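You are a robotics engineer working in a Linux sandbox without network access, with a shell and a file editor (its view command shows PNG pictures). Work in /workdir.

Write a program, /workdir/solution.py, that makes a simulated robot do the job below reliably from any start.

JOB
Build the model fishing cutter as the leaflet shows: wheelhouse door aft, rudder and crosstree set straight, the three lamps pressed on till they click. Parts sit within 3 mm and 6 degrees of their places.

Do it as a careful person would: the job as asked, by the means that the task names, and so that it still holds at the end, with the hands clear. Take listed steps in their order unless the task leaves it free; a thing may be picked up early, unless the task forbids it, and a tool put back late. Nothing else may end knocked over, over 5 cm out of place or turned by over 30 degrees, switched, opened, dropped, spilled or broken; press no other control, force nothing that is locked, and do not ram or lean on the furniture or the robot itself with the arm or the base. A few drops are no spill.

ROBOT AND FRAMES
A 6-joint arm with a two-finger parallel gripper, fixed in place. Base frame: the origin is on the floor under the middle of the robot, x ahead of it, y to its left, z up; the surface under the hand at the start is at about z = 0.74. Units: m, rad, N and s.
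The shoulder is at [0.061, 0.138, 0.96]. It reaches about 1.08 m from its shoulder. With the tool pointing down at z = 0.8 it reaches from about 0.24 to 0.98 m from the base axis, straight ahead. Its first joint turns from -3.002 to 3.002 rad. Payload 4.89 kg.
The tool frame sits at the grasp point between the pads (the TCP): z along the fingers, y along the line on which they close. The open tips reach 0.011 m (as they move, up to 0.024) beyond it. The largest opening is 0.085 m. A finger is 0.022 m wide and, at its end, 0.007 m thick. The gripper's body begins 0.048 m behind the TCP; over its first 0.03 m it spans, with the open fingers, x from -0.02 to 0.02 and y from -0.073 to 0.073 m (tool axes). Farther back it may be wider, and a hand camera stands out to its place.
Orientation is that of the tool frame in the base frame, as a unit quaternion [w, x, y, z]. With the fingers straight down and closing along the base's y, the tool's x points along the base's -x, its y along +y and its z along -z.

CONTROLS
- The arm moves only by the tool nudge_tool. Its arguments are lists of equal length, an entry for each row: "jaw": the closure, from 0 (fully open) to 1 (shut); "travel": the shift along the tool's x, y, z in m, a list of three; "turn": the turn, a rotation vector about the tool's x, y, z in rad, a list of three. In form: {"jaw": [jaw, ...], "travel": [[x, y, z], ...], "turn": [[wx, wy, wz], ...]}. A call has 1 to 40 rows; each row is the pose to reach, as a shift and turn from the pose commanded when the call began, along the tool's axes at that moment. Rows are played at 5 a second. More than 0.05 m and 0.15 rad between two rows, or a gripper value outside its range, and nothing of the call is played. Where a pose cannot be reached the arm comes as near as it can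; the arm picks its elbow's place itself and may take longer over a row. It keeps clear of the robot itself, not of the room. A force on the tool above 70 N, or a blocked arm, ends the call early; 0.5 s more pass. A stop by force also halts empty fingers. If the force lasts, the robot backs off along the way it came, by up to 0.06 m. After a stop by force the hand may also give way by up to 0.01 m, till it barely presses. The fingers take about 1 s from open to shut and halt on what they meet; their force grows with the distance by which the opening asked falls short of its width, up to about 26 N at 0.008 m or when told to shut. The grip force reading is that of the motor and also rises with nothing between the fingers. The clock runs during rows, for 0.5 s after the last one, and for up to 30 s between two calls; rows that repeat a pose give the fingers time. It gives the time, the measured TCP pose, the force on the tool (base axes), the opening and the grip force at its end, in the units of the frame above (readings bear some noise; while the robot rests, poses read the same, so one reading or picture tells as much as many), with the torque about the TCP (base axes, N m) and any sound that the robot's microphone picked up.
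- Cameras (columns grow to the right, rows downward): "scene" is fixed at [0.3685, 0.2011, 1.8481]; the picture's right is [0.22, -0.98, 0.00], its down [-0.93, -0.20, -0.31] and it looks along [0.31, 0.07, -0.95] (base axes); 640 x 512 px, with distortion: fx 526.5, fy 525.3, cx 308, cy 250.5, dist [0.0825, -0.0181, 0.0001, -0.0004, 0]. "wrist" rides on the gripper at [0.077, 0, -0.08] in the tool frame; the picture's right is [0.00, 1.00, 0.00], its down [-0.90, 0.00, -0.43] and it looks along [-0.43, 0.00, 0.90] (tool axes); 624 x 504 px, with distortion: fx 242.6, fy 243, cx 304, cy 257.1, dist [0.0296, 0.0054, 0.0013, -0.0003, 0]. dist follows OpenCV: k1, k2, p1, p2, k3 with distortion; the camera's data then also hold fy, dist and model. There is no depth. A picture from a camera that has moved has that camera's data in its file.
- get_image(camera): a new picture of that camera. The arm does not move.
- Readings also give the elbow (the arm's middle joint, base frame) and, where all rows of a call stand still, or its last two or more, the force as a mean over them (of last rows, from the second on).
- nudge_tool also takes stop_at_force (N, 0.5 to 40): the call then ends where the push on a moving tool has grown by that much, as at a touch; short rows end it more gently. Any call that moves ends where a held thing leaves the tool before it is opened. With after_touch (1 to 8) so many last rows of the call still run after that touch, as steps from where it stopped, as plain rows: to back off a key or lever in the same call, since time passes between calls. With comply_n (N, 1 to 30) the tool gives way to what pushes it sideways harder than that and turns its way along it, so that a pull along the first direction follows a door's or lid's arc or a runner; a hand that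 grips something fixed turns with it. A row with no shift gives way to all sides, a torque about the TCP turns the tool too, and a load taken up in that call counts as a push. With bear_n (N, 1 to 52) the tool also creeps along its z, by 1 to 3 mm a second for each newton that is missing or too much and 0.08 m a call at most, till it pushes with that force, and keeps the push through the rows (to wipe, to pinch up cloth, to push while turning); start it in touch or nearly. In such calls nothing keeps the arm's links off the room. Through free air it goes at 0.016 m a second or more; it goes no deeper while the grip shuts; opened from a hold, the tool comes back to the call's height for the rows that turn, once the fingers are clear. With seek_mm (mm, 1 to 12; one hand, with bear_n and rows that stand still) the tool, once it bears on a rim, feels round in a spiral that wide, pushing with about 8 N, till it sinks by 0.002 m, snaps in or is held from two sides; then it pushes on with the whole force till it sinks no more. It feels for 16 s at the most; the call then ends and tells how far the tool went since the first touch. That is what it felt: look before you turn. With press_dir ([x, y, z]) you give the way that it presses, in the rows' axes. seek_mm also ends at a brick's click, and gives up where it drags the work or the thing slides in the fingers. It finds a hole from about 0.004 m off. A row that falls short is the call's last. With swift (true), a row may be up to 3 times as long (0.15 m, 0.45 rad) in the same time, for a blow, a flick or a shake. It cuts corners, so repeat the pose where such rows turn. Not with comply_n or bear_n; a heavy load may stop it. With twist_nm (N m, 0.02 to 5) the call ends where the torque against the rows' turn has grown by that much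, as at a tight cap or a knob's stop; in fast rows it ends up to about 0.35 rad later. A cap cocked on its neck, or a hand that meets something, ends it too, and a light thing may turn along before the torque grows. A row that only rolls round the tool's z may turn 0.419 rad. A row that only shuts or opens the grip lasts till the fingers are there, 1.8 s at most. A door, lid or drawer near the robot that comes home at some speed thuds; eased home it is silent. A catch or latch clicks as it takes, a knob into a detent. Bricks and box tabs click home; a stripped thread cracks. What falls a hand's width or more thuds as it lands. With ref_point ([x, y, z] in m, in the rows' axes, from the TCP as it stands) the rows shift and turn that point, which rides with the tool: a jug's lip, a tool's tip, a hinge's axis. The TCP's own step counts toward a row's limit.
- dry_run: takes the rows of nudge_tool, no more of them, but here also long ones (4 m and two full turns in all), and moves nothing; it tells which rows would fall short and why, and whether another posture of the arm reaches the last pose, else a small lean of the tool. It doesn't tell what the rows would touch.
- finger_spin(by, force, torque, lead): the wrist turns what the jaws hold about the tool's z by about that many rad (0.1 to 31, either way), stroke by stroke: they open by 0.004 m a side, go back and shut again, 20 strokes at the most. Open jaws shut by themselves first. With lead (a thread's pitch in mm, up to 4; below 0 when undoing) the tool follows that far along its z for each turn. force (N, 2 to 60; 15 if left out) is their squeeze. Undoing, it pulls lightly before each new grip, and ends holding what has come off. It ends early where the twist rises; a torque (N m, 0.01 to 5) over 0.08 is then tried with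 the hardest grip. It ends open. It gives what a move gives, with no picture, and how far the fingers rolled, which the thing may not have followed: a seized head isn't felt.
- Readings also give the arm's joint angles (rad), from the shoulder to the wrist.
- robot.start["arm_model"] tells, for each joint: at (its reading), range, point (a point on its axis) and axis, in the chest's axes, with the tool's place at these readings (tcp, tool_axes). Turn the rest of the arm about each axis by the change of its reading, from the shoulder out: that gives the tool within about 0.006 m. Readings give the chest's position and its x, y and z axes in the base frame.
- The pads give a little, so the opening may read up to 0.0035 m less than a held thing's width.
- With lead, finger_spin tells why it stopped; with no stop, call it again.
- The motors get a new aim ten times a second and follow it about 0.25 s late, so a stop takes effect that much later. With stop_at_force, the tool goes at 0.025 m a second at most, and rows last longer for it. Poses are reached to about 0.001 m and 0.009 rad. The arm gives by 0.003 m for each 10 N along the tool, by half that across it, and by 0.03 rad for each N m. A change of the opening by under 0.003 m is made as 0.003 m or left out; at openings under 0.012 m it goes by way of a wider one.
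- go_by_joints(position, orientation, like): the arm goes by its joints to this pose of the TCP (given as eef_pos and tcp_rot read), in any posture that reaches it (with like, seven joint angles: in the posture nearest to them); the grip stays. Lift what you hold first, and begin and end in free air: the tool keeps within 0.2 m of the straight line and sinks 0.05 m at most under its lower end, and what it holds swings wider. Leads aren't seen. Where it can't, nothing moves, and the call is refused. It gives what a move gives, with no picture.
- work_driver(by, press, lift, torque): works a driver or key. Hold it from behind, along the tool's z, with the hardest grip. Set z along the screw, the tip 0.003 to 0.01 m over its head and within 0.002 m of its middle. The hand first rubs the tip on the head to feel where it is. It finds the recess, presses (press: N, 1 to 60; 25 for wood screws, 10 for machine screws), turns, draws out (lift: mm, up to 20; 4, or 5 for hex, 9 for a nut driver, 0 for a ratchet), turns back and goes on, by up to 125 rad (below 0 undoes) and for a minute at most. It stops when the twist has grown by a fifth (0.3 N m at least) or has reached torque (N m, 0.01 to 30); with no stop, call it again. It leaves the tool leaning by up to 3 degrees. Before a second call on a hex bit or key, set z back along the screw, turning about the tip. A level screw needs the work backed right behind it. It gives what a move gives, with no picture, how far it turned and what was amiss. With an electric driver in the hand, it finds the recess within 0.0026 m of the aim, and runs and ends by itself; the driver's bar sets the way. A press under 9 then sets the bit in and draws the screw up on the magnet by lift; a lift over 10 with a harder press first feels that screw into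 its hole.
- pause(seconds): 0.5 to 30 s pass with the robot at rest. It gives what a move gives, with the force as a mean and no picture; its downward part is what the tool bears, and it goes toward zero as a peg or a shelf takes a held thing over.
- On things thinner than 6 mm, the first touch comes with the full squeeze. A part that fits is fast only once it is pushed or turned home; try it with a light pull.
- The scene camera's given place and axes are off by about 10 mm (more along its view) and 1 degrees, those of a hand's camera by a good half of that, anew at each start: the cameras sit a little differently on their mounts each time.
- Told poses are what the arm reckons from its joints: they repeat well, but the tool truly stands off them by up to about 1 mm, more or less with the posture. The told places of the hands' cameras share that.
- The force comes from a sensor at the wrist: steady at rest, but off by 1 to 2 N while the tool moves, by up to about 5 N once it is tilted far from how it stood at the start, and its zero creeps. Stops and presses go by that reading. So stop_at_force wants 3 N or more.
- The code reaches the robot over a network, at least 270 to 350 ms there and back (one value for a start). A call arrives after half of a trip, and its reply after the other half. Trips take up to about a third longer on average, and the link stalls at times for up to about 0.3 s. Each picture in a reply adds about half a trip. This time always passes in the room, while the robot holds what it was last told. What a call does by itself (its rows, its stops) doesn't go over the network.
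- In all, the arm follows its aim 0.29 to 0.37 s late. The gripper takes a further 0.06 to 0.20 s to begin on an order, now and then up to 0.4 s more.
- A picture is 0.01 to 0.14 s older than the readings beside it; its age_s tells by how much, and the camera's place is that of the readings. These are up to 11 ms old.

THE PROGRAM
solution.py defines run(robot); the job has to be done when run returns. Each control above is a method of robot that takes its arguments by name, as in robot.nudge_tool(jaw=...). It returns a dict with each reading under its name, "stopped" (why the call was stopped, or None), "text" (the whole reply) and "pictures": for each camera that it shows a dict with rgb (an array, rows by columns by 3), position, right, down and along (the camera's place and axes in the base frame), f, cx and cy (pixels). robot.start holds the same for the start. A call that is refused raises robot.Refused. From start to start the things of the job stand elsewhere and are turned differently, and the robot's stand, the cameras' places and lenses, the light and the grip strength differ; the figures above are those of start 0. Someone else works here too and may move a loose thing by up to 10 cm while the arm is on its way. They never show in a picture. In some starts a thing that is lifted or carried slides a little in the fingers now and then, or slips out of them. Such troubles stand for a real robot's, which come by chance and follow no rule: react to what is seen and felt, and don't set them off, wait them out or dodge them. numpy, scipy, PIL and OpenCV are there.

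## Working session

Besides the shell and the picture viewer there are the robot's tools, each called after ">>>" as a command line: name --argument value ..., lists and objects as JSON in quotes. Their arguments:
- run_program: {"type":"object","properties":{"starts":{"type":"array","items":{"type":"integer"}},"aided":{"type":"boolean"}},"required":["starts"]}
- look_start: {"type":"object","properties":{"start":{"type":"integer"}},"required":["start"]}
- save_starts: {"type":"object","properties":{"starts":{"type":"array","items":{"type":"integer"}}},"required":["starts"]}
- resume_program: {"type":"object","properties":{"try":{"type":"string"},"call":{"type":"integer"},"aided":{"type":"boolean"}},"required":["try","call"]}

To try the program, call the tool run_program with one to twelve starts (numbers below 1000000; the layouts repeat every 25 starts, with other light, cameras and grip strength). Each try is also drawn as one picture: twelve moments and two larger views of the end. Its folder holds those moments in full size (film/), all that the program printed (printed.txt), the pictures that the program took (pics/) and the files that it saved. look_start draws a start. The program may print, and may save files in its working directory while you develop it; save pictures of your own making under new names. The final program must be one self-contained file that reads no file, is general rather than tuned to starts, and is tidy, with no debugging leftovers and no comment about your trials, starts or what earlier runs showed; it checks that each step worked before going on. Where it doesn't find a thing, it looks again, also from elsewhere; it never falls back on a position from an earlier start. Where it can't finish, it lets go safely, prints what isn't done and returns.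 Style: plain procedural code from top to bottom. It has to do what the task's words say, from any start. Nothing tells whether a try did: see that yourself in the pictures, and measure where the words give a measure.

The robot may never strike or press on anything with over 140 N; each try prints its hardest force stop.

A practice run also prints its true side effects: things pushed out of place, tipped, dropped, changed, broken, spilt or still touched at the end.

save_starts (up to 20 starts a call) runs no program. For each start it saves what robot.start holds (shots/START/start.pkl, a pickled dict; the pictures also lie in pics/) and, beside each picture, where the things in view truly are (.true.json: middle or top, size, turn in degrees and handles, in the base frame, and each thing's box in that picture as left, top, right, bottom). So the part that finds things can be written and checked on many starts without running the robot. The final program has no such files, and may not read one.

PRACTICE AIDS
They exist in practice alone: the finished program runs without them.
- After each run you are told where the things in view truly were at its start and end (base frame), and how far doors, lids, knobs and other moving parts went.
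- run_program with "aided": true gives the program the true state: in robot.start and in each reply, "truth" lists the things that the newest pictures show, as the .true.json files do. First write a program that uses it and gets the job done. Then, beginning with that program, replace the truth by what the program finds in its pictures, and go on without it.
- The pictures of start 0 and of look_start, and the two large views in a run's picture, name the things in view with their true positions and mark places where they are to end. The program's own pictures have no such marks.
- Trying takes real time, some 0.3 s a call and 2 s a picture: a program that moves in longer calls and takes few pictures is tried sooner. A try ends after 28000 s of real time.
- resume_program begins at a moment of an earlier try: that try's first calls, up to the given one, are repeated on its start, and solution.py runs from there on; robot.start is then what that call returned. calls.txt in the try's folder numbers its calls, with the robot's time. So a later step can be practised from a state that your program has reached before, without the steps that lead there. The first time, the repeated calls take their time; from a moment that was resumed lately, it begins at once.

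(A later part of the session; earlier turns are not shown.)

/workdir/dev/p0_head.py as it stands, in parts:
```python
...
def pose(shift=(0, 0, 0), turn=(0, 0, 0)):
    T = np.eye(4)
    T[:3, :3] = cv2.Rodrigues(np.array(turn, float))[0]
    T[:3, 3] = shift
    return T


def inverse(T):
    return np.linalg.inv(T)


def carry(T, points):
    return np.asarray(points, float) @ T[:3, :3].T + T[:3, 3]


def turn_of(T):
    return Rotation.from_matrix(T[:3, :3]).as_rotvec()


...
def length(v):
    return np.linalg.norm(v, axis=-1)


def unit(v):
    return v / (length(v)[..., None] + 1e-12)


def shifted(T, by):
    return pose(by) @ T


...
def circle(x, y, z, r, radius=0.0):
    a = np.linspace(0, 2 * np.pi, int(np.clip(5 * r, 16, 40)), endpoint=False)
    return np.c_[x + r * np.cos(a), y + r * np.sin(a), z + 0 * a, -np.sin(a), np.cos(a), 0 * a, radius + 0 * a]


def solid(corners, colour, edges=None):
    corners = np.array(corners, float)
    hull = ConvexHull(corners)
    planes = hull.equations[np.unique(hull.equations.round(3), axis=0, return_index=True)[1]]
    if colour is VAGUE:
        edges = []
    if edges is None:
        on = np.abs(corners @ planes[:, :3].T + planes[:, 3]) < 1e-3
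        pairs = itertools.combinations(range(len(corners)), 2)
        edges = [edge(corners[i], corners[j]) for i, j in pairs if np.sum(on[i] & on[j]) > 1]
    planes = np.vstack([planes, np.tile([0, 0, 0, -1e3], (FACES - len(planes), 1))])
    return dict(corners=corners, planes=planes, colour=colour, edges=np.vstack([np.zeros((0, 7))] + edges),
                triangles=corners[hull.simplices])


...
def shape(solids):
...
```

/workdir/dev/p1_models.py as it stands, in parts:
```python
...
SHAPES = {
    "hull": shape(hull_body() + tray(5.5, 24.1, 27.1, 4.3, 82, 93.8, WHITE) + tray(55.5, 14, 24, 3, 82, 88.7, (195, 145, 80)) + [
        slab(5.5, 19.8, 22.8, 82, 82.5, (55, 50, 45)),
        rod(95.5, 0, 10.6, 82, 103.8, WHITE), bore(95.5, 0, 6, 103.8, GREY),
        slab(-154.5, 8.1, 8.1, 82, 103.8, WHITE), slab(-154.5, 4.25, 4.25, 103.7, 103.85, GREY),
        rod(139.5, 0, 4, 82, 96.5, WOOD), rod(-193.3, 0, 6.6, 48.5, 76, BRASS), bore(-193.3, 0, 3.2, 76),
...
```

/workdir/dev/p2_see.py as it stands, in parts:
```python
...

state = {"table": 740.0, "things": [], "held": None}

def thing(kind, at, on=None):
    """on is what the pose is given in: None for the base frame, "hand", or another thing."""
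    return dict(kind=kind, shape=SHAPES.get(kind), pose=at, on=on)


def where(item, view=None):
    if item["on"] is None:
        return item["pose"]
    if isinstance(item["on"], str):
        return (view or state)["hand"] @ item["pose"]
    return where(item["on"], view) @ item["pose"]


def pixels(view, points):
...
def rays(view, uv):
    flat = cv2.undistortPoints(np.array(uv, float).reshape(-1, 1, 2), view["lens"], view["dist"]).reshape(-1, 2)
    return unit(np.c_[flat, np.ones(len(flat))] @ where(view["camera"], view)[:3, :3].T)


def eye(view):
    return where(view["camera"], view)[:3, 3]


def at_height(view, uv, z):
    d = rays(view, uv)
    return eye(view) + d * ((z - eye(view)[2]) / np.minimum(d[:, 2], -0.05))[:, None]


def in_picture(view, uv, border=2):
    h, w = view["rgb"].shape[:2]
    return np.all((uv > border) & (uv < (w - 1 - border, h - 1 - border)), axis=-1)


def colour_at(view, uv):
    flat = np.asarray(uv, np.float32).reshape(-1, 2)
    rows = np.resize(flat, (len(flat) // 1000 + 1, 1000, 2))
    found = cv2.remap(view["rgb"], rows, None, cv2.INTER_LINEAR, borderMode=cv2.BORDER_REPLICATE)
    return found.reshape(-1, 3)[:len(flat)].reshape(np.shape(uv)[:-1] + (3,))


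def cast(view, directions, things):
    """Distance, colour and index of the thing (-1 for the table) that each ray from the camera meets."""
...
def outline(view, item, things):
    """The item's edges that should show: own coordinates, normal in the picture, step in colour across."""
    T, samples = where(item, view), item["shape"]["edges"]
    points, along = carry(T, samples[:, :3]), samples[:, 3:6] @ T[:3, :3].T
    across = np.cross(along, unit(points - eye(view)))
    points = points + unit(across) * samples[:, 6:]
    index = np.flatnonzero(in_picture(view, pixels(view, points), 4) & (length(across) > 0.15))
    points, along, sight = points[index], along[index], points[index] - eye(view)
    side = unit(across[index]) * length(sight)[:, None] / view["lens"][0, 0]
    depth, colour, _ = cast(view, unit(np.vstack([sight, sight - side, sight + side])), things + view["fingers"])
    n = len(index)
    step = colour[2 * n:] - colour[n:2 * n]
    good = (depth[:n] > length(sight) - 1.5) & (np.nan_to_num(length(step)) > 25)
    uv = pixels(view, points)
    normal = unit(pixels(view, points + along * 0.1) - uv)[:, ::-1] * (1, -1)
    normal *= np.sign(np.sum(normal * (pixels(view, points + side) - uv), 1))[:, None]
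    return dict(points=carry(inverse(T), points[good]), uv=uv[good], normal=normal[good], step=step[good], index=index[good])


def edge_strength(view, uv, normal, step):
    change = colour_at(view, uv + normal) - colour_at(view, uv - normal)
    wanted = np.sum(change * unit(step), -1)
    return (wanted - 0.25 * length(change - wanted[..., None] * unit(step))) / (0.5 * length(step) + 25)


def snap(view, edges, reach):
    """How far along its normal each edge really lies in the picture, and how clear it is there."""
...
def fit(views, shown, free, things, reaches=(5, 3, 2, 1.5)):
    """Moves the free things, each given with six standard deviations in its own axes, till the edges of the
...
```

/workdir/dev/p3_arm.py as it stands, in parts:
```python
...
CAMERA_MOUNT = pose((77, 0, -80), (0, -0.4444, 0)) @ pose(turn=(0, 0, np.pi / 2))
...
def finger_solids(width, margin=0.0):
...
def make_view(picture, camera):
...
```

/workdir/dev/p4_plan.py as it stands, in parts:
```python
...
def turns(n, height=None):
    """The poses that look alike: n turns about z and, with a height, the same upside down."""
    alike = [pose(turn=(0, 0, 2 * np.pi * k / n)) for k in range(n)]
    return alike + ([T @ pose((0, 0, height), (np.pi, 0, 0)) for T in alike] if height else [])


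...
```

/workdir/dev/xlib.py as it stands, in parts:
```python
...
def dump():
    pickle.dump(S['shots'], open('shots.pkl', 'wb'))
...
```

View /workdir/v/a.png

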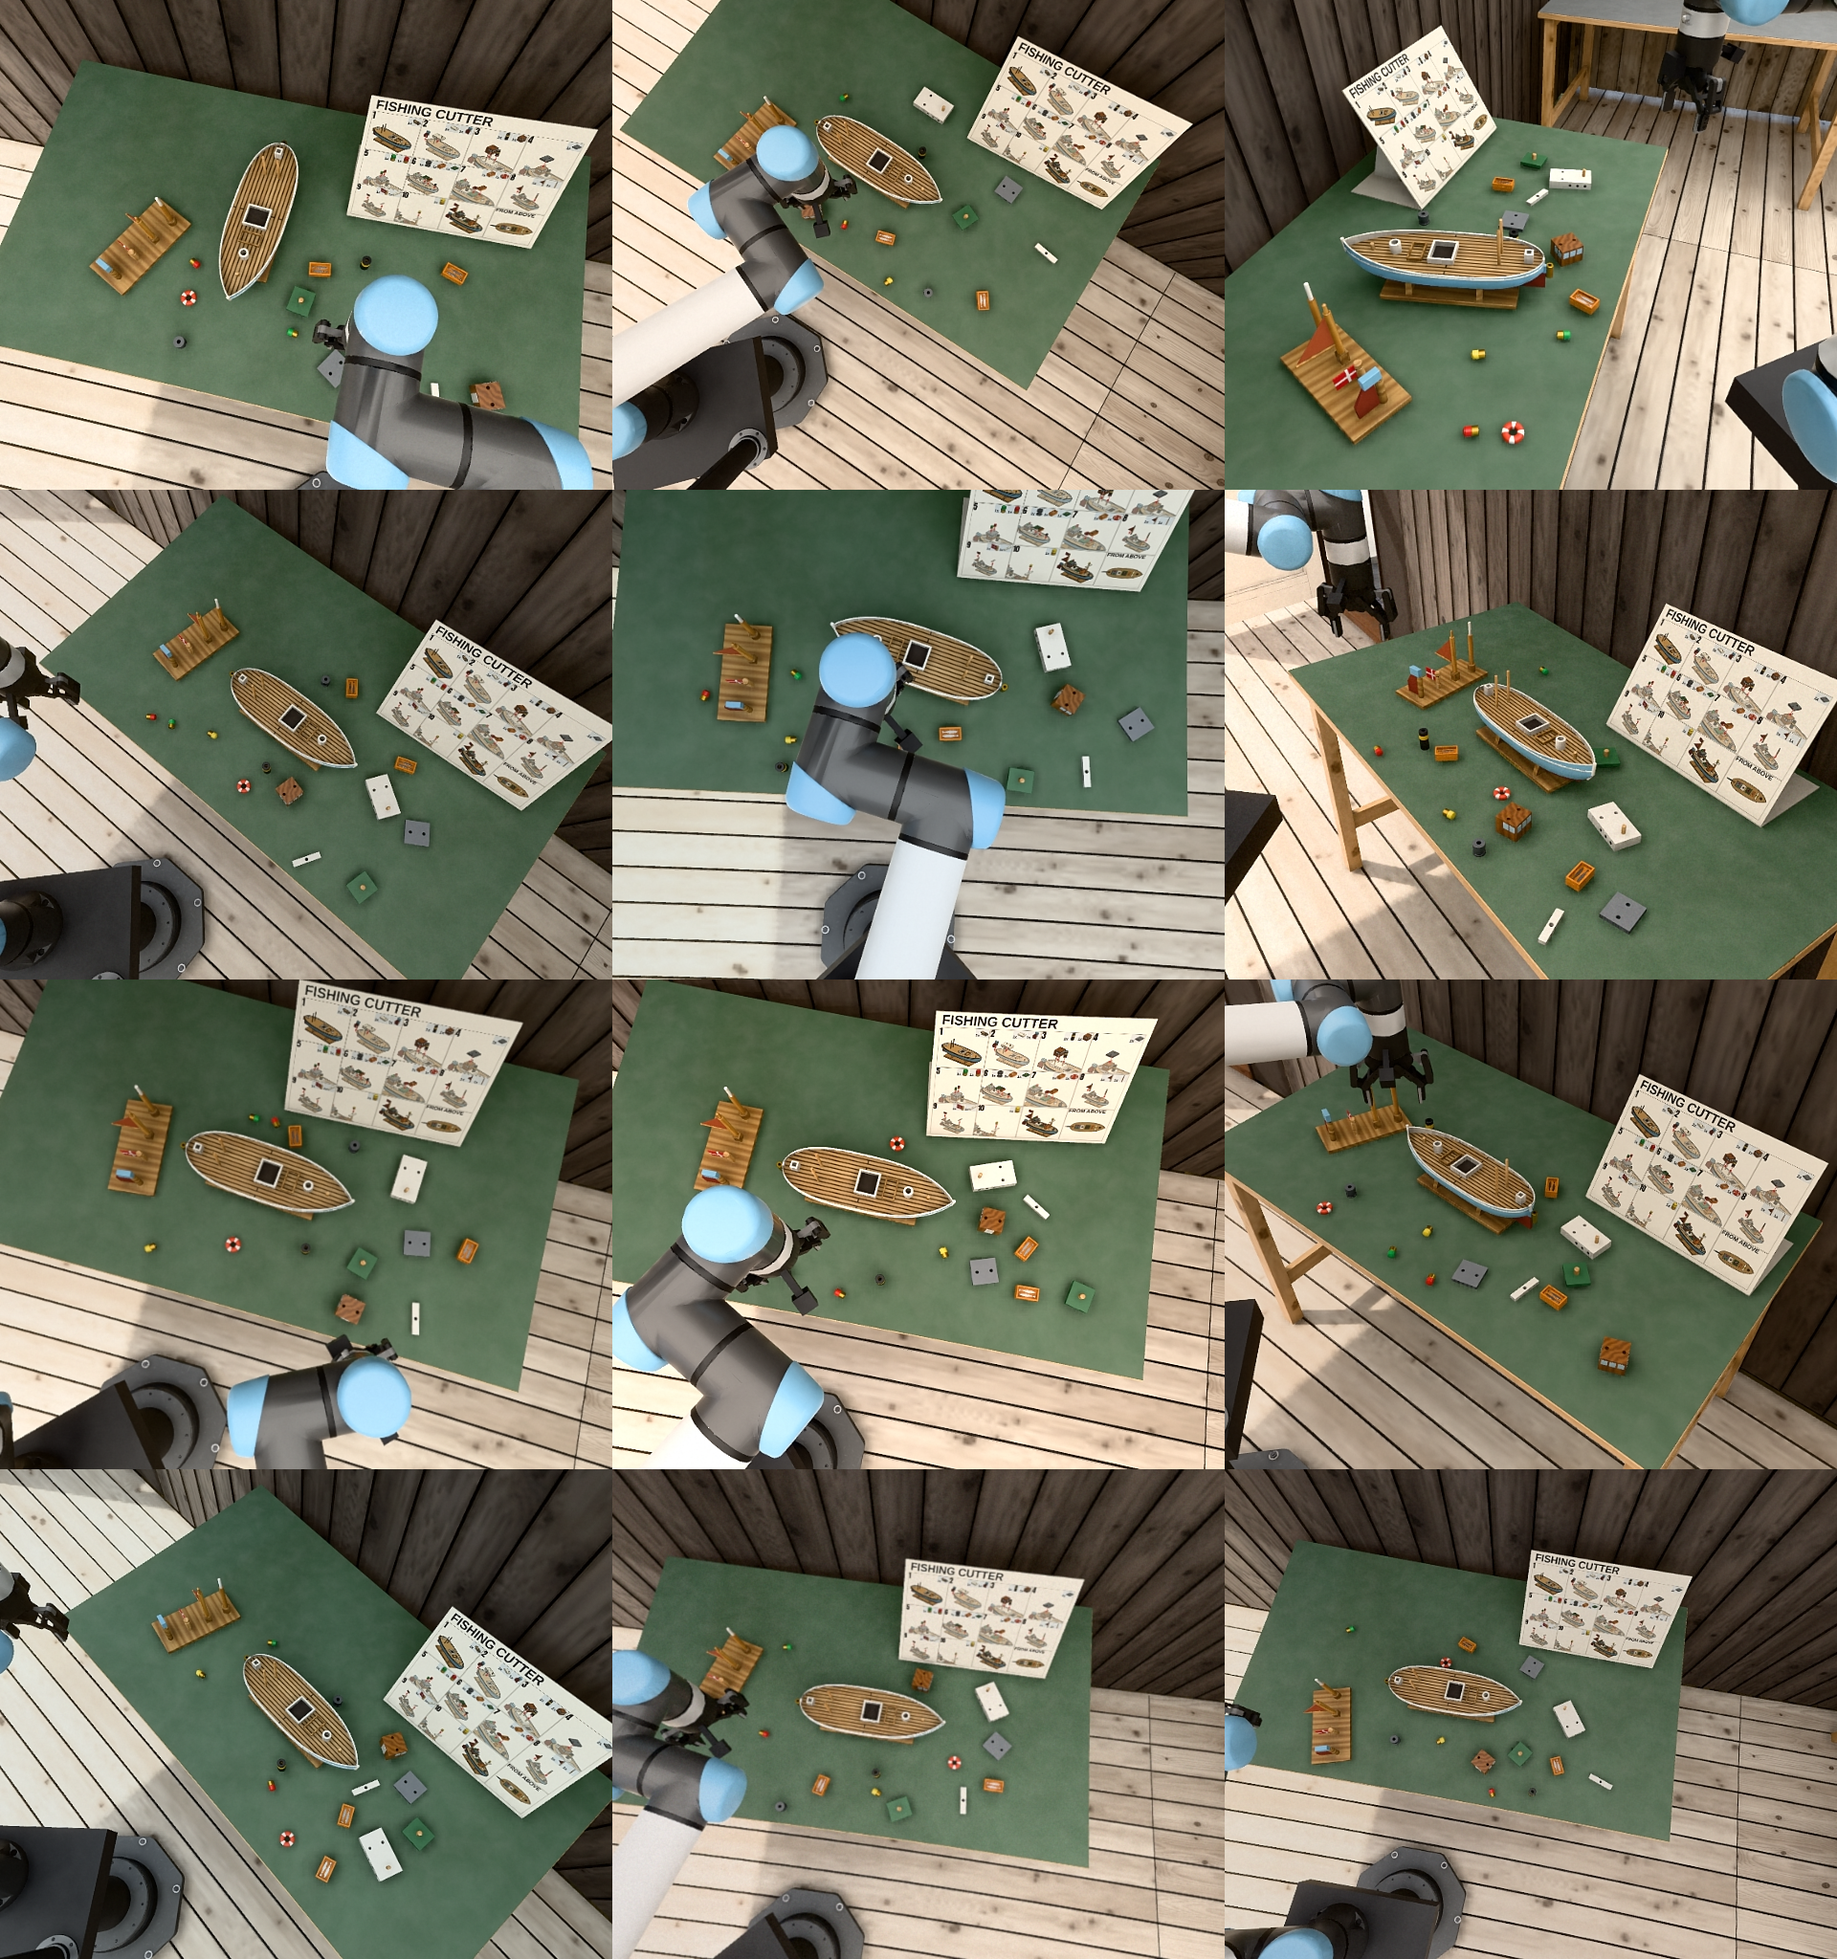

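```bash
cd /workdir/dev; cat > p5_find.py <<'EOF'

# ---------------------------------------------------------------- finding things by their colours

CHANCE = np.random.default_rng(0)


def tones(rgb):
    """Brightness and two colour ratios on a log scale: shade changes mainly the first."""
    r, g, b = np.moveaxis(np.log(np.asarray(rgb, np.float32) + 15), -1, 0)
    return np.stack([(r + g + b) / 3, r - g, b - g], -1)


def misfit(seen, wanted):
    change = seen - wanted
    shade = change[..., 0] - np.clip(change[..., 0], -0.8, 0.15)
    tolerance = 0.11 + 0.25 * length(wanted[..., 1:])
    return 1 - np.exp(-(shade / 0.25) ** 2 - (length(change[..., 1:]) / tolerance) ** 2)


def paint(item):
    """Random points on the open surface of the item and of what it carries: place, normal and tone."""
    rows = []
    for part in [item] + riders(item):
        body, T = part["shape"], inverse(where(item)) @ where(part)
        triangles = np.vstack([s["triangles"] for s in body["solids"]])
        owner = np.concatenate([np.full(len(s["triangles"]), k) for k, s in enumerate(body["solids"])])
        normals = np.cross(triangles[:, 1] - triangles[:, 0], triangles[:, 2] - triangles[:, 0])
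        area = length(normals) * np.isfinite(body["colours"][owner, 0])
        pick = CHANCE.choice(len(area), int(area.sum() * 80 / item["shape"]["radius"] ** 2), p=area / area.sum())
        points = np.sum(CHANCE.dirichlet((1, 1, 1), len(pick))[:, :, None] * triangles[pick], 1)
        inside = np.array([s["corners"].mean(0) for s in body["solids"]])[owner[pick]]
        normals = unit(normals[pick]) * np.sign(np.sum(normals[pick] * (points - inside), 1))[:, None]
        free = (body["planes"] @ np.c_[points + 0.02 * normals, np.ones(len(pick))].T).max(1).min(0) > 0
        rows.append(np.c_[carry(T, points), normals @ T[:3, :3].T, tones(body["colours"][owner[pick]])][free])
    return CHANCE.permutation(np.vstack(rows))


def riders(item):
    above = [t for t in state["things"] if t["on"] is item]
    return above + [r for t in above for r in riders(t)]


def explain(view, things):
    """Notes for each pixel how far off the known things lie, and how little it looks like them."""
    h, w = view["rgb"].shape[:2]
    grid = np.stack(np.meshgrid(np.arange(1, w, 3), np.arange(1, h, 3)), -1)
    directions = rays(view, grid)
    depth, colour, owner = cast(view, directions, things + view["fingers"])
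    spots = eye(view)[:2] + directions[:, :2] * depth[:, None]
    colour[(owner < 0) & (inside_table(spots) < 5)] = np.nan
    wanted = cv2.resize(tones(colour).reshape(grid.shape[:2] + (3,)), (w, h), interpolation=cv2.INTER_NEAREST)
    view["tones"] = tones(cv2.blur(view["rgb"], (2, 2), anchor=(0, 0)) / 2 + cv2.blur(view["rgb"], (2, 2), anchor=(1, 1)) / 2)
    near = [np.roll(wanted, by, (0, 1)) for by in ((0, 0), (3, 0), (-3, 0), (0, 3), (0, -3))]
    view["surprise"] = np.min([misfit(view["tones"], tone) for tone in near], 0)
    view["depth"] = cv2.resize(depth.reshape(grid.shape[:2]), (w, h), interpolation=cv2.INTER_NEAREST)


def inside_table(spots):
    return -(np.asarray(spots)[..., :2] @ state["sides"][:, :2].T + state["sides"][:, 2]).max(-1)


def probe(view, points):
    """Whether the view shows each point, and the surprise and the tone there."""
    uv = pixels(view, points)
    shown = in_picture(view, uv)
    u, v = np.moveaxis(np.where(shown[..., None], uv + 0.5, 0).astype(int), -1, 0)
    surprise = view["surprise"][v, u]
    shown &= (view["depth"][v, u] > length(points - eye(view)) - 3) & np.isfinite(surprise)
    return shown, np.where(shown, surprise, 0), view["tones"][v, u]


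def likeness(views, samples, poses):
    """For each pose, from -1 to 1: how much better the part there explains the views than the known things do."""
    points = samples[:, :3] @ poses[:, :3, :3].transpose(0, 2, 1) + poses[:, None, :3, 3]
    normals = samples[:, 3:6] @ poses[:, :3, :3].transpose(0, 2, 1)
    gain, total = np.zeros(len(poses)), np.zeros(len(poses))
    for view in views:
        some = np.flatnonzero(in_picture(view, pixels(view, points.mean(1)), -60))
        shown, surprise, tone = probe(view, points[some])
        sight = eye(view) - points[some]
        weight = shown * np.maximum(np.sum(normals[some] * unit(sight), -1), 0) * (300 / length(sight)) ** 2
        gain[some] += np.sum(weight * (surprise - misfit(tone, samples[:, 6:])), 1)
        total[some] += weight.sum(1)
    return gain / (total + 0.08 * len(samples))


def nudged(T, spread, count, about):
    """Random poses near T: shifts and turns along the base axes, about a point of the part."""
    steps = CHANCE.normal(size=(count, 6)) * spread
    steps[0] = 0
    poses = np.tile(T, (count, 1, 1))
    poses[:, :3, :3] = Rotation.from_rotvec(steps[:, 3:]).as_matrix() @ T[:3, :3]
    poses[:, :3, 3] = carry(T, about) + steps[:, :3] - poses[:, :3, :3] @ about
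    return poses


def climb(views, samples, T, spread):
    for scale in (1, 0.7, 0.5, 0.3, 0.2):
        poses = nudged(T, np.array(spread) * scale, 60, samples[:, :3].mean(0))
        score = likeness(views, samples, poses)
        T = poses[score.argmax()]
    return score.max(), T


def guesses(views, item, rests):
    """The likeliest poses of the item on the table, best first."""
    body, found = item["shape"], []
    spacing = np.clip(body["radius"] / 5, 5, 30)
    low, high = state["corners"].min(0), state["corners"].max(0)
    spots = np.stack(np.meshgrid(*(np.arange(a, b, spacing) for a, b in zip(low, high))), -1).reshape(-1, 2)
    spots = spots[inside_table(spots) > 0]
    everywhere = paint(item)
    for rest in rests:
        samples = everywhere[everywhere[:, 3:6] @ rest[2, :3] > -0.5][:250]
        top = carry(rest, samples[samples[:, 3:6] @ rest[2, :3] > 0.7, :3])
        middle = np.r_[top[:, :2].mean(0), np.median(top[:, 2])]
        points = np.c_[spots, np.full(len(spots), state["table"] + middle[2])]
        shown, surprise = np.sum([probe(view, points)[:2] for view in views], 0)
        seeds = points[np.argsort(-surprise / (shown + 0.5))[:min(400, np.sum(surprise > 0.3 * shown + 0.1))]]
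        turned = [pose(turn=(0, 0, a)) @ shifted(rest, -middle) for a in np.arange(16) * np.pi / 8]
        poses = np.tile(turned, (len(seeds), 1, 1))
        poses[:, :3, 3] += np.repeat(seeds, len(turned), 0)
        score = likeness(views, samples[:40], poses) if len(poses) else np.zeros(0)
        for _ in range(4):
            if score.max(initial=0) > 0:
                best = poses[score.argmax()]
                found.append(climb(views, samples, best, (0.6 * spacing, 0.6 * spacing, 0, 0, 0, 0.25)))
                score[length(poses[:, :3, :3] @ body["middle"] + poses[:, :3, 3] - carry(best, body["middle"])) < body["radius"]] = 0
    return sorted(found, key=lambda f: -f[0])


def outline_table(views):
    spots = []
    for view in views:
        rgb = cv2.blur(view["rgb"], (3, 3))
        green = (rgb[..., 1] > 1.12 * rgb[..., 0]) & (rgb[..., 1] > 1.1 * rgb[..., 2]) & (rgb[..., 1] > 50)
        _, label, stats, _ = cv2.connectedComponentsWithStats(cv2.erode(green.astype(np.uint8), np.ones((3, 3))))
        uv = np.argwhere((label > 0) & (stats[label, 4] > 2500))[::5, ::-1]
        if len(uv):
            spots.append(at_height(view, uv, state["table"])[:, :2])
    spots = np.vstack(spots)
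    state["corners"] = cv2.boxPoints(cv2.minAreaRect(spots.astype(np.float32))).astype(float)
    state["sides"] = ConvexHull(state["corners"]).equations
EOF
cat > h.py <<'EOF'
import pickle, sys, time, json, os
os.environ['OMP_NUM_THREADS']='1'; os.environ['OPENBLAS_NUM_THREADS']='1'
src=''.join(open('/workdir/dev/'+f).read() for f in ('p0_head.py','p1_models.py','p2_see.py','p3_arm.py','p4_plan.py','p5_find.py'))
open('/tmp/core.py','w').write(src)
exec(compile(src,'/tmp/core.py','exec'))
cv2.setNumThreads(1)
np.set_printoptions(precision=2, suppress=True, linewidth=200)
from geo import sheet
log=print
def six(T): return np.r_[T[:3, 3], np.degrees(turn_of(T))].round(2)
NAMES={'cutter hull':'hull','engine casing':'casing','wheelhouse':'wheelhouse','wheelhouse roof':'roof','funnel':'funnel','fish hatch':'hatch','lifebuoy':'lifebuoy','fish box':'box','capstan':'capstan','main mast':'main mast','crosstree':'crosstree','mizzen mast':'mizzen mast','danish flag':'flag','rudder':'rudder','red side lamp':'red lamp','green side lamp':'green lamp'}
def load(s):
    d=pickle.load(open('/workdir/runs/009_start%d/survey.pkl'%s,'rb'))
    state.clear(); state.update(table=740.,things=[],held=None,shoulder=np.array([60,0,960.]),camera=thing('camera',CAMERA_MOUNT,'hand'))
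    views=[]
    for v in d['views']:
        T=v['hand']@CAMERA_MOUNT
        p=dict(rgb=v['raw'],position=T[:3,3]/1000,right=T[:3,0],down=T[:3,1],along=T[:3,2],f=v['lens'][0,0],fy=v['lens'][1,1],cx=v['lens'][0,2],cy=v['lens'][1,2],dist=v['dist'])
        w=make_view(p,state['camera']); w['raw']=v['raw']; w['fingers']=[dict(shape=shape(finger_solids(85.2,0.8)),pose=np.eye(4),on='hand')]
        views.append(w)
    return views,d['start']
def overlay(v,shown,things,k=3,pad=15,box=None,reach=2):
    E=[outline(v,t,things) for t in shown]
    uv=np.vstack([e['uv'] for e in E]+[np.zeros((0,2))])
    if box is None:
        if len(uv)==0: uv=np.array([[100,100.]])
        lo=np.maximum(uv.min(0)-pad,0).astype(int); hi=(uv.max(0)+pad).astype(int)
    else: lo,hi=np.array(box[:2]),np.array(box[2:])
    raw=v['raw']
    im=cv2.resize(raw[lo[1]:hi[1],lo[0]:hi[0]],None,fx=k,fy=k,interpolation=cv2.INTER_CUBIC).copy()
    for e in E:
        o,w=snap(v,e,reach)
        for p,a,b in zip(e['uv'],o,w):
            q=(p-lo+0.5)*k-0.5
            cv2.circle(im,(int(q[0]*8),int(q[1]*8)),8,(0,0,255) if (b>0 and abs(a)<1) else (255,0,255),-1,cv2.LINE_AA,3)
    return im
EOF
grep -n "def sheet" -A12 geo.py
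cat > t4.py <<'EOF'
exec(open('h.py').read())
for s in map(int,sys.argv[1:]):
    views,start=load(s); t0=time.time()
    outline_table(views[:7])
    for v in views[:7]: explain(v,[])
    t1=time.time()
    hull=thing('hull',np.eye(4))
    g=guesses(views[:7],hull,[np.eye(4)])
    tr=[t for t in start['truth'] if t['name']=='cutter hull'][0]
    print(s,state['corners'].round().ravel(),tr['centre'],tr['yaw'],round(t1-t0,1),round(time.time()-t1,1))
    for sc,T in g: print('    ',round(sc,2),six(T))
EOF
python t4.py 0 1 2 3 4 5
```

```text
16:def sheet(ims,cols,name,scale=1.0,labels=None):
17-    out=[]
18-    for i,a in enumerate(ims):
19-        a=cv2.resize(a,None,fx=scale,fy=scale,interpolation=cv2.INTER_CUBIC if scale>1 else cv2.INTER_AREA).copy()
20-        if labels is not None: cv2.putText(a,str(labels[i]),(5,20),0,0.6,(255,255,0),2)
21-        out.append(a)
22-    h=max(a.shape[0] for a in out); w=max(a.shape[1] for a in out)
23-    out=[cv2.copyMakeBorder(a,0,h-a.shape[0],0,w-a.shape[1],0) for a in out]
24-    while len(out)%cols: out.append(np.zeros_like(out[0]))
25-    cv2.imwrite('/workdir/v/'+name,np.vstack([np.hstack(out[i:i+cols]) for i in range(0,len(out),cols)])[:,:,::-1])
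26-from scipy.spatial.transform import Rotation as Rot
27-def load(path,x):
28-    sh=pickle.load(open(path,'rb'))
0 [ 376. -345. 1106. -346. 1108.  946.  378.  947.] [0.755, 0.38, 0.821] 176.0 0.8 0.6
     0.42 [747.26 379.39 740.     0.     0.    -2.87]
     0.25 [1042.78   -0.71  740.     -0.     -0.   -108.32]
     0.2 [1061.7   184.7   740.     -0.     -0.   -125.66]
     0.18 [1054.6  -237.15  740.      0.      0.    123.95]
1 [ -147.  -859.   383. -1394.  1315.  -472.   784.    63.] [0.538, -0.611, 0.821] -136.0 0.7 0.4
     0.41 [ 532.28 -608.34  740.     -0.     -0.   -135.81]
     0.15 [  481.53 -1005.66   740.       0.       0.      49.81]
2 [ -230.  -892.   290. -1413.  1204.  -502.   684.    20.] [0.477, -0.639, 0.821] -31.0 0.8 0.6
     0.57 [ 481.03 -647.95  740.      0.      0.    -33.57]
     0.18 [  261.63 -1131.84   740.       0.       0.      37.99]
     0.16 [  465.49 -1046.97   740.       0.       0.     174.67]
     -0.19 [ 719.03 -532.76  740.      0.      0.    -52.24]
3 [ -185.  -856.   315. -1369.  1232.  -474.   732.    39.] [0.47, -0.603, 0.821] -135.0 0.7 0.5
     0.38 [ 469.56 -607.94  740.     -0.     -0.   -135.13]
     0.2 [  310.2  -1071.66   740.       0.       0.      60.02]
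     0.11 [ 578.07 -975.74  740.      0.      0.    140.41]
4 [ -120.  -793.   396. -1310.  1311.  -398.   795.   119.] [0.523, -0.58, 0.821] 29.0 0.8 0.5
     0.36 [ 508.77 -589.02  740.     -0.     -0.   -150.26]
     0.13 [ 693.74 -874.88  740.      0.      0.     -2.09]
     0.12 [  431.53 -1009.69   740.      -0.      -0.    -145.37]
5 [ -248.  -889.   279. -1430.  1210.  -524.   683.    17.] [0.432, -0.659, 0.821] -133.0 0.8 0.5
     0.43 [ 409.9  -677.89  740.      0.      0.     46.51]
     0.18 [  406.09 -1039.46   740.       0.       0.      52.35]
     0.16 [ 613.44 -939.29  740.      0.      0.      1.63]
```

```bash
cd /workdir/dev; python - <<'EOF'
s=open('p2_see.py').read()
s=s.replace('''    depth, colour, _ = cast(view, unit(np.vstack([sight, sight - side, sight + side])), things + view["fingers"])
    n = len(index)
''','''    depth, colour, owner = cast(view, unit(np.vstack([sight, sight - side, sight + side])), things + view["fingers"])
    colour[owner < 0] *= SHADE
    n = len(index)
''').replace("(np.nan_to_num(length(step)) > 25)","(np.nan_to_num(length(step)) > 18)")
s=s.replace('''    change = colour_at(view, uv + normal) - colour_at(view, uv - normal)
    wanted = np.sum(change * unit(step), -1)
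    return (wanted - 0.25 * length(change - wanted[..., None] * unit(step))) / (0.5 * length(step) + 25)
''','''    ahead, behind = colour_at(view, uv + normal), colour_at(view, uv - normal)
    wanted = np.sum((ahead - behind) * unit(step), -1)
    other_hue = np.cross(ahead - behind - wanted[..., None] * unit(step), unit(ahead + behind))
    return (wanted - 0.35 * length(other_hue)) / (0.5 * length(step) + 20)
''')
s=s.replace('state = {"table"','SHADE = 0.8\nstate = {"table"')
open('p2_see.py','w').write(s)
EOF
cat > t5.py <<'EOF'
exec(open('h.py').read())
for s in map(int,sys.argv[1:]):
    views,start=load(s)
    outline_table(views[:7])
    for v in views[:7]: explain(v,[])
    hull=thing('hull',np.eye(4))
    T0=guesses(views[:7],hull,[np.eye(4)])[0][1]
    tr=[t for t in start['truth'] if t['name']=='cutter hull'][0]
    print(s,tr['centre'],tr['yaw'])
    res=[]
    for turn in turns(2):
        t0=time.time()
        hull['pose']=T0@turn; state['camera']['pose']=CAMERA_MOUNT
        free=[(state['camera'],(8,8,12,.012,.012,.012)),(hull,(15,15,3,0,0,.1))]
        sh=fit(views[7:],[hull],free,[hull],(20,16,12,8,6,4,3,2,1.5,1.5))
        print('   ',np.round(sh,2),six(hull['pose']),six(inverse(CAMERA_MOUNT)@state['camera']['pose']),round(time.time()-t0,1))
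        res.append((sh[0],hull['pose'],state['camera']['pose']))
    _,hull['pose'],state['camera']['pose']=max(res,key=lambda r:r[0])
    sh=fit(views,[hull],free,[hull],(3,2,1.5,1.5))
    print('  all',np.round(sh,2),six(hull['pose']),six(inverse(CAMERA_MOUNT)@state['camera']['pose']))
    pickle.dump((hull['pose'],state['camera']['pose']),open('/tmp/cal%d.pkl'%s,'wb'))
EOF
python t5.py 0 1 2 3 4 5 > /tmp/a.txt & python t5.py 6 7 8 9 10 11 > /tmp/b.txt; wait; cat /tmp/a.txt /tmp/b.txt
```

```text
0 [0.755, 0.38, 0.821] 176.0
    [0.64] [742.58 381.52 740.2    0.     0.    -3.86] [-1.1  -1.44 -2.73  0.05 -0.17  0.4 ] 3.5
    [0.85] [753.52 380.8  740.14   0.     0.   176.3 ] [-1.46 -0.87 -3.21  0.16 -0.07  0.24] 3.6
  all [0.84] [753.51 380.81 740.09   0.     0.   176.38] [-1.03 -1.06 -3.27  0.12 -0.15  0.14]
1 [0.538, -0.611, 0.821] -136.0
    [0.54] [ 535.61 -607.76  736.99   -0.     -0.   -136.16] [-2.4  -1.54 10.22 -0.12  0.5   0.28] 3.5
    [0.46] [ 528.71 -611.55  744.1     0.      0.     43.36] [-0.99  8.76  2.21  1.32 -0.32  0.69] 3.4
  all [0.6] [ 536.06 -607.78  736.02   -0.     -0.   -135.88] [-2.03 -2.78 12.98 -0.17  0.59  0.01]
2 [0.477, -0.639, 0.821] -31.0
    [0.33] [ 475.5  -641.63  743.53    0.      0.    -33.8 ] [-1.3   0.37 -5.16  0.37 -0.19  0.51] 3.4
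    [0.28] [ 484.83 -646.94  745.      0.      0.    146.68] [ 1.26  0.48 -6.1   0.24 -0.52 -0.41] 3.4
  all [0.38] [ 475.74 -641.67  742.21    0.      0.    -33.32] [-2.31 -2.95 -3.6  -0.07 -0.02  0.5 ]
3 [0.47, -0.603, 0.821] -135.0
    [0.57] [ 472.55 -605.65  729.67   -0.     -0.   -134.44] [-1.8  -0.99 -5.1   0.47  0.22 -0.57] 3.2
    [0.51] [ 464.82 -613.4   729.79    0.      0.     45.08] [-2.63 -3.47 -4.1   0.01  0.31 -0.11] 3.3
  all [0.51] [ 472.57 -605.7   729.68   -0.     -0.   -134.58] [-2.4   1.04 -4.44  0.95  0.33 -0.42]
4 [0.523, -0.58, 0.821] 29.0
    [0.53] [ 508.53 -589.11  741.2    -0.     -0.   -151.22] [-3.51 -1.74 -5.75 -0.23  0.07  0.26] 3.5
    [0.66] [ 519.72 -582.93  741.48    0.      0.     28.8 ] [-3.27 -0.95 -6.26 -0.11  0.01  0.24] 3.6
  all [0.85] [ 522.58 -581.5   740.7     0.      0.     28.8 ] [-3.34 -0.09 -5.97  0.16  0.06  0.3 ]
5 [0.432, -0.659, 0.821] -133.0
    [0.39] [ 414.43 -678.35  727.76    0.      0.     46.95] [-2.59 -7.99 10.02 -0.33  0.32 -0.75] 3.6
    [0.39] [ 410.8  -681.7   727.95   -0.     -0.   -133.64] [-1.07 -8.13 10.2  -0.39 -0.09 -0.16] 3.4
  all [0.37] [ 415.23 -677.81  723.68    0.      0.     47.1 ] [-3.38 -9.46 13.95 -0.04  0.44 -0.82]
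6 [0.396, -0.691, 0.821] -139.0
    [0.55] [ 396.41 -689.34  733.88   -0.     -0.   -139.61] [-2.37 -3.03  4.39  0.18  0.76  0.89] 3.6
    [0.5] [ 390.64 -689.74  749.65    0.      0.     40.81] [ -3.52   7.74 -10.57   0.4    0.65   0.47] 3.6
  all [0.59] [ 396.13 -690.25  733.66   -0.     -0.   -139.06] [ 0.29 -3.59  5.22  0.16  0.48  0.34]
7 [0.446, -0.641, 0.821] -138.0
    [0.59] [ 444.47 -639.84  732.36   -0.     -0.   -137.99] [ 0.32 -5.88 13.94 -0.11  0.03 -0.06] 3.4
    [0.48] [ 436.2  -647.45  732.      0.      0.     42.57] [ 1.22 -4.12 14.9   0.36 -0.1  -0.57] 3.5
  all [0.74] [ 444.55 -640.45  736.41   -0.     -0.   -137.77] [ 1.32 -5.66 10.45 -0.06  0.13 -0.29]
8 [0.457, -0.638, 0.821] 43.0
    [0.36] [ 459.52 -640.63  740.28    0.      0.     45.17] [-2.62 -0.73  9.94  0.21  0.04 -0.2 ] 3.0
    [0.28] [ 466.94 -632.44  741.31   -0.     -0.   -135.69] [-5.75 -6.14  2.37 -1.25  0.69  0.47] 2.9
  all [0.38] [ 459.33 -640.45  740.32    0.      0.     45.01] [-1.63 -0.71  9.49  0.17 -0.19 -0.15]
9 [0.456, -0.619, 0.821] -135.0
    [0.83] [ 453.38 -619.12  739.81   -0.     -0.   -135.17] [ 2.24  4.88 -6.09  0.52  0.07  0.48] 3.2
    [0.6] [ 445.64 -627.08  739.99    0.      0.     45.8 ] [ 4.5   4.57 -5.44  0.47 -0.28 -0.51] 3.2
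  all [0.82] [ 453.35 -619.11  739.77   -0.     -0.   -134.97] [ 2.23  4.46 -6.4   0.42  0.11  0.29]
10 [0.409, -0.69, 0.821] -137.0
    [0.85] [ 406.91 -690.49  739.92   -0.     -0.   -136.87] [-2.93 -3.04  3.85 -0.21 -0.13 -0.45] 3.0
    [0.47] [ 399.39 -697.87  739.17    0.      0.     42.8 ] [-4.96 -3.12  4.99 -0.12  0.35 -0.08] 3.2
  all [0.84] [ 406.87 -690.49  739.93   -0.     -0.   -136.9 ] [-3.26 -3.16  3.76 -0.24 -0.06 -0.42]
11 [0.713, -0.132, 0.821] -90.0
    [0.52] [ 706.92 -133.99  745.89   -0.     -0.    -90.08] [-1.5   2.59  8.67  0.46  0.3   0.86] 3.7
    [0.4] [ 708.83 -144.16  742.98    0.      0.     91.62] [-5.97  9.34  7.57  2.33  0.88 -0.49] 3.5
  all [0.44] [ 706.94 -133.63  745.59   -0.     -0.    -90.29] [-2.1   1.52  9.59  0.3   0.42  1.07]
```

```bash
cd /workdir/dev; cat > t5.py <<'EOF'
exec(open('h.py').read())
full=SHAPES['hull']
bare=shape([s for s in full['solids'] if s['colour']!=(110,90,64)])
for s in map(int,sys.argv[1:]):
    views,start=load(s)
    outline_table(views[:7])
    for v in views[:7]: explain(v,[])
    hull=thing('hull',np.eye(4))
    T0=guesses(views[:7],hull,[np.eye(4)])[0][1]
    tr=[t for t in start['truth'] if t['name']=='cutter hull'][0]
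    print(s,tr['centre'],tr['yaw'])
    res=[]
    for turn in turns(2):
        t0=time.time()
        hull['pose']=T0@turn; state['camera']['pose']=CAMERA_MOUNT; hull['shape']=bare
        free=[(state['camera'],(6,6,12,.012,.012,.012)),(hull,(15,15,1,0,0,.1))]
        sh=fit(views[7:],[hull],free,[hull],(24,20,16,12,10,8,6,4,3,2))
        print('   ',np.round(sh,2),six(hull['pose']),six(inverse(CAMERA_MOUNT)@state['camera']['pose']),round(time.time()-t0,1))
        res.append((sh[0],hull['pose'],state['camera']['pose']))
    _,hull['pose'],state['camera']['pose']=max(res,key=lambda r:r[0]); hull['shape']=full
    sh=fit(views,[hull],free,[hull],(3,2,1.5,1.5))
    print('  all',np.round(sh,2),six(hull['pose']),six(inverse(CAMERA_MOUNT)@state['camera']['pose']))
    pickle.dump((hull['pose'],state['camera']['pose']),open('/tmp/cal%d.pkl'%s,'wb'))
EOF
python t5.py 0 1 2 3 4 5 > /tmp/a.txt & python t5.py 6 7 8 9 10 11 > /tmp/b.txt; wait; cat /tmp/a.txt /tmp/b.txt
```

```text
0 [0.755, 0.38, 0.821] 176.0
    [0.42] [742.49 381.58 740.21   0.     0.    -3.27] [-0.7  -0.16 -1.18  0.37 -0.27  0.55] 1.3
    [0.7] [753.52 380.79 740.15   0.     0.   176.23] [-1.27 -0.87 -3.3   0.16 -0.12  0.29] 1.3
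  all [0.84] [753.51 380.81 740.09   0.     0.   176.38] [-1.03 -1.06 -3.27  0.12 -0.15  0.14]
1 [0.538, -0.611, 0.821] -136.0
    [0.75] [ 538.34 -609.46  740.72   -0.     -0.   -135.91] [ 2.24 -2.52  6.48 -0.33  0.37  0.01] 1.3
    [0.3] [ 528.9  -616.1   742.41    0.      0.     46.52] [ 5.97  3.63 -1.51  0.86 -0.41 -0.55] 1.3
  all [0.86] [ 538.29 -609.49  740.75   -0.     -0.   -135.81] [ 1.99 -2.45  6.53 -0.32  0.45 -0.08]
2 [0.477, -0.639, 0.821] -31.0
    [0.7] [ 477.96 -638.63  739.79    0.      0.    -31.26] [-2.54 -5.43 -1.89 -0.26  0.02  0.53] 1.3
    [0.38] [ 486.53 -644.97  742.33    0.      0.    148.43] [-3.75 -5.12 -1.56 -0.51  0.65 -0.83] 1.3
  all [0.85] [ 477.91 -638.58  739.8     0.      0.    -31.12] [-2.5  -5.39 -1.95 -0.26  0.03  0.39]
3 [0.47, -0.603, 0.821] -135.0
    [0.69] [ 471.29 -602.81  740.94   -0.     -0.   -134.95] [ -3.24  -3.59 -18.12   0.13   0.24  -0.09] 1.3
    [0.36] [ 463.99 -611.17  741.23    0.      0.     44.56] [ 1.82 -6.83 -6.53 -0.39 -1.02  0.16] 1.3
  all [0.82] [ 471.29 -602.91  740.94   -0.     -0.   -134.67] [ -3.82  -3.17 -18.23   0.19   0.4   -0.37]
4 [0.523, -0.58, 0.821] 29.0
    [0.28] [ 503.87 -592.37  738.86   -0.     -0.   -150.58] [ 3.    0.6   3.16  0.42 -0.02  0.33] 1.3
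    [0.76] [ 522.76 -581.39  740.25    0.      0.     28.5 ] [-2.65 -0.36 -5.64  0.17 -0.11  0.54] 1.4
  all [0.88] [ 522.76 -581.46  740.33    0.      0.     28.79] [-3.32 -0.34 -5.65  0.15  0.07  0.29]
5 [0.432, -0.659, 0.821] -133.0
    [0.26] [ 413.31 -673.17  743.63    0.      0.     47.21] [ 0.89  4.85 -5.91  0.35  0.45 -0.48] 1.3
    [0.26] [ 408.49 -676.14  744.05   -0.     -0.   -134.33] [-2.33  1.61 -4.58 -0.19  0.72  0.31] 1.3
  all [0.43] [ 413.47 -673.06  739.96    0.      0.     47.56] [ 3.81  8.68 -0.74  1.31  0.12 -1.15]
6 [0.396, -0.691, 0.821] -139.0
    [0.74] [ 397.02 -692.01  739.8    -0.     -0.   -138.87] [ 2.72 -3.71 -2.29 -0.17  0.43  0.15] 1.3
    [0.35] [ 388.12 -698.63  741.07    0.      0.     43.38] [ 1.55  0.55 -5.68  0.6   0.6   0.61] 1.3
  all [0.85] [ 396.95 -692.02  739.84   -0.     -0.   -138.93] [ 2.87 -3.53 -2.32 -0.14  0.42  0.19]
7 [0.446, -0.641, 0.821] -138.0
    [0.77] [ 445.06 -640.8   739.9    -0.     -0.   -137.94] [ 2.61 -5.1   6.17 -0.12 -0.03 -0.14] 1.2
    [0.34] [ 435.91 -647.19  741.6     0.      0.     45.05] [ 3.05 -1.16 -1.11  0.53 -0.03 -0.69] 1.3
  all [0.86] [ 445.03 -640.79  739.95   -0.     -0.   -137.72] [ 2.08 -4.9   6.16 -0.09  0.12 -0.34]
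8 [0.457, -0.638, 0.821] 43.0
    [0.69] [ 456.63 -637.76  740.48    0.      0.     42.74] [ 0.06 -0.42  9.9   0.28 -0.54 -0.24] 1.4
    [0.37] [ 464.96 -630.52  740.02   -0.     -0.   -134.64] [-5.13  0.07  8.81  0.36  0.64 -0.4 ] 1.3
  all [0.83] [ 456.61 -637.78  740.51    0.      0.     42.7 ] [ 0.07 -0.39  9.87  0.28 -0.53 -0.21]
9 [0.456, -0.619, 0.821] -135.0
    [0.69] [ 453.41 -619.07  739.75   -0.     -0.   -135.12] [ 2.26  4.76 -6.17  0.49  0.08  0.45] 1.3
    [0.39] [ 445.69 -626.97  739.92    0.      0.     44.59] [ 4.25  2.84 -4.07  0.12 -0.26 -0.42] 1.3
  all [0.82] [ 453.35 -619.11  739.77   -0.     -0.   -134.97] [ 2.23  4.46 -6.4   0.42  0.11  0.29]
10 [0.409, -0.69, 0.821] -137.0
    [0.73] [ 406.91 -690.44  739.95   -0.     -0.   -136.91] [-2.94 -3.15  3.68 -0.23 -0.15 -0.4 ] 1.3
    [0.4] [ 398.85 -697.95  740.17    0.      0.     42.52] [-1.24 -2.8   3.24 -0.17 -0.52 -0.54] 1.4
  all [0.84] [ 406.87 -690.49  739.93   -0.     -0.   -136.9 ] [-3.26 -3.16  3.76 -0.24 -0.06 -0.42]
11 [0.713, -0.132, 0.821] -90.0
    [0.75] [ 713.17 -133.57  739.18    0.      0.    -89.93] [-1.6   0.19 17.54  0.06  0.36  0.69] 1.3
    [0.32] [ 710.71 -145.26  742.59    0.      0.     92.54] [ 0.85  5.13  5.82  0.98  0.   -1.45] 1.3
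  all [0.85] [ 713.11 -133.62  739.29    0.      0.    -89.82] [-1.63  0.6  17.63  0.14  0.37  0.6 ]
```

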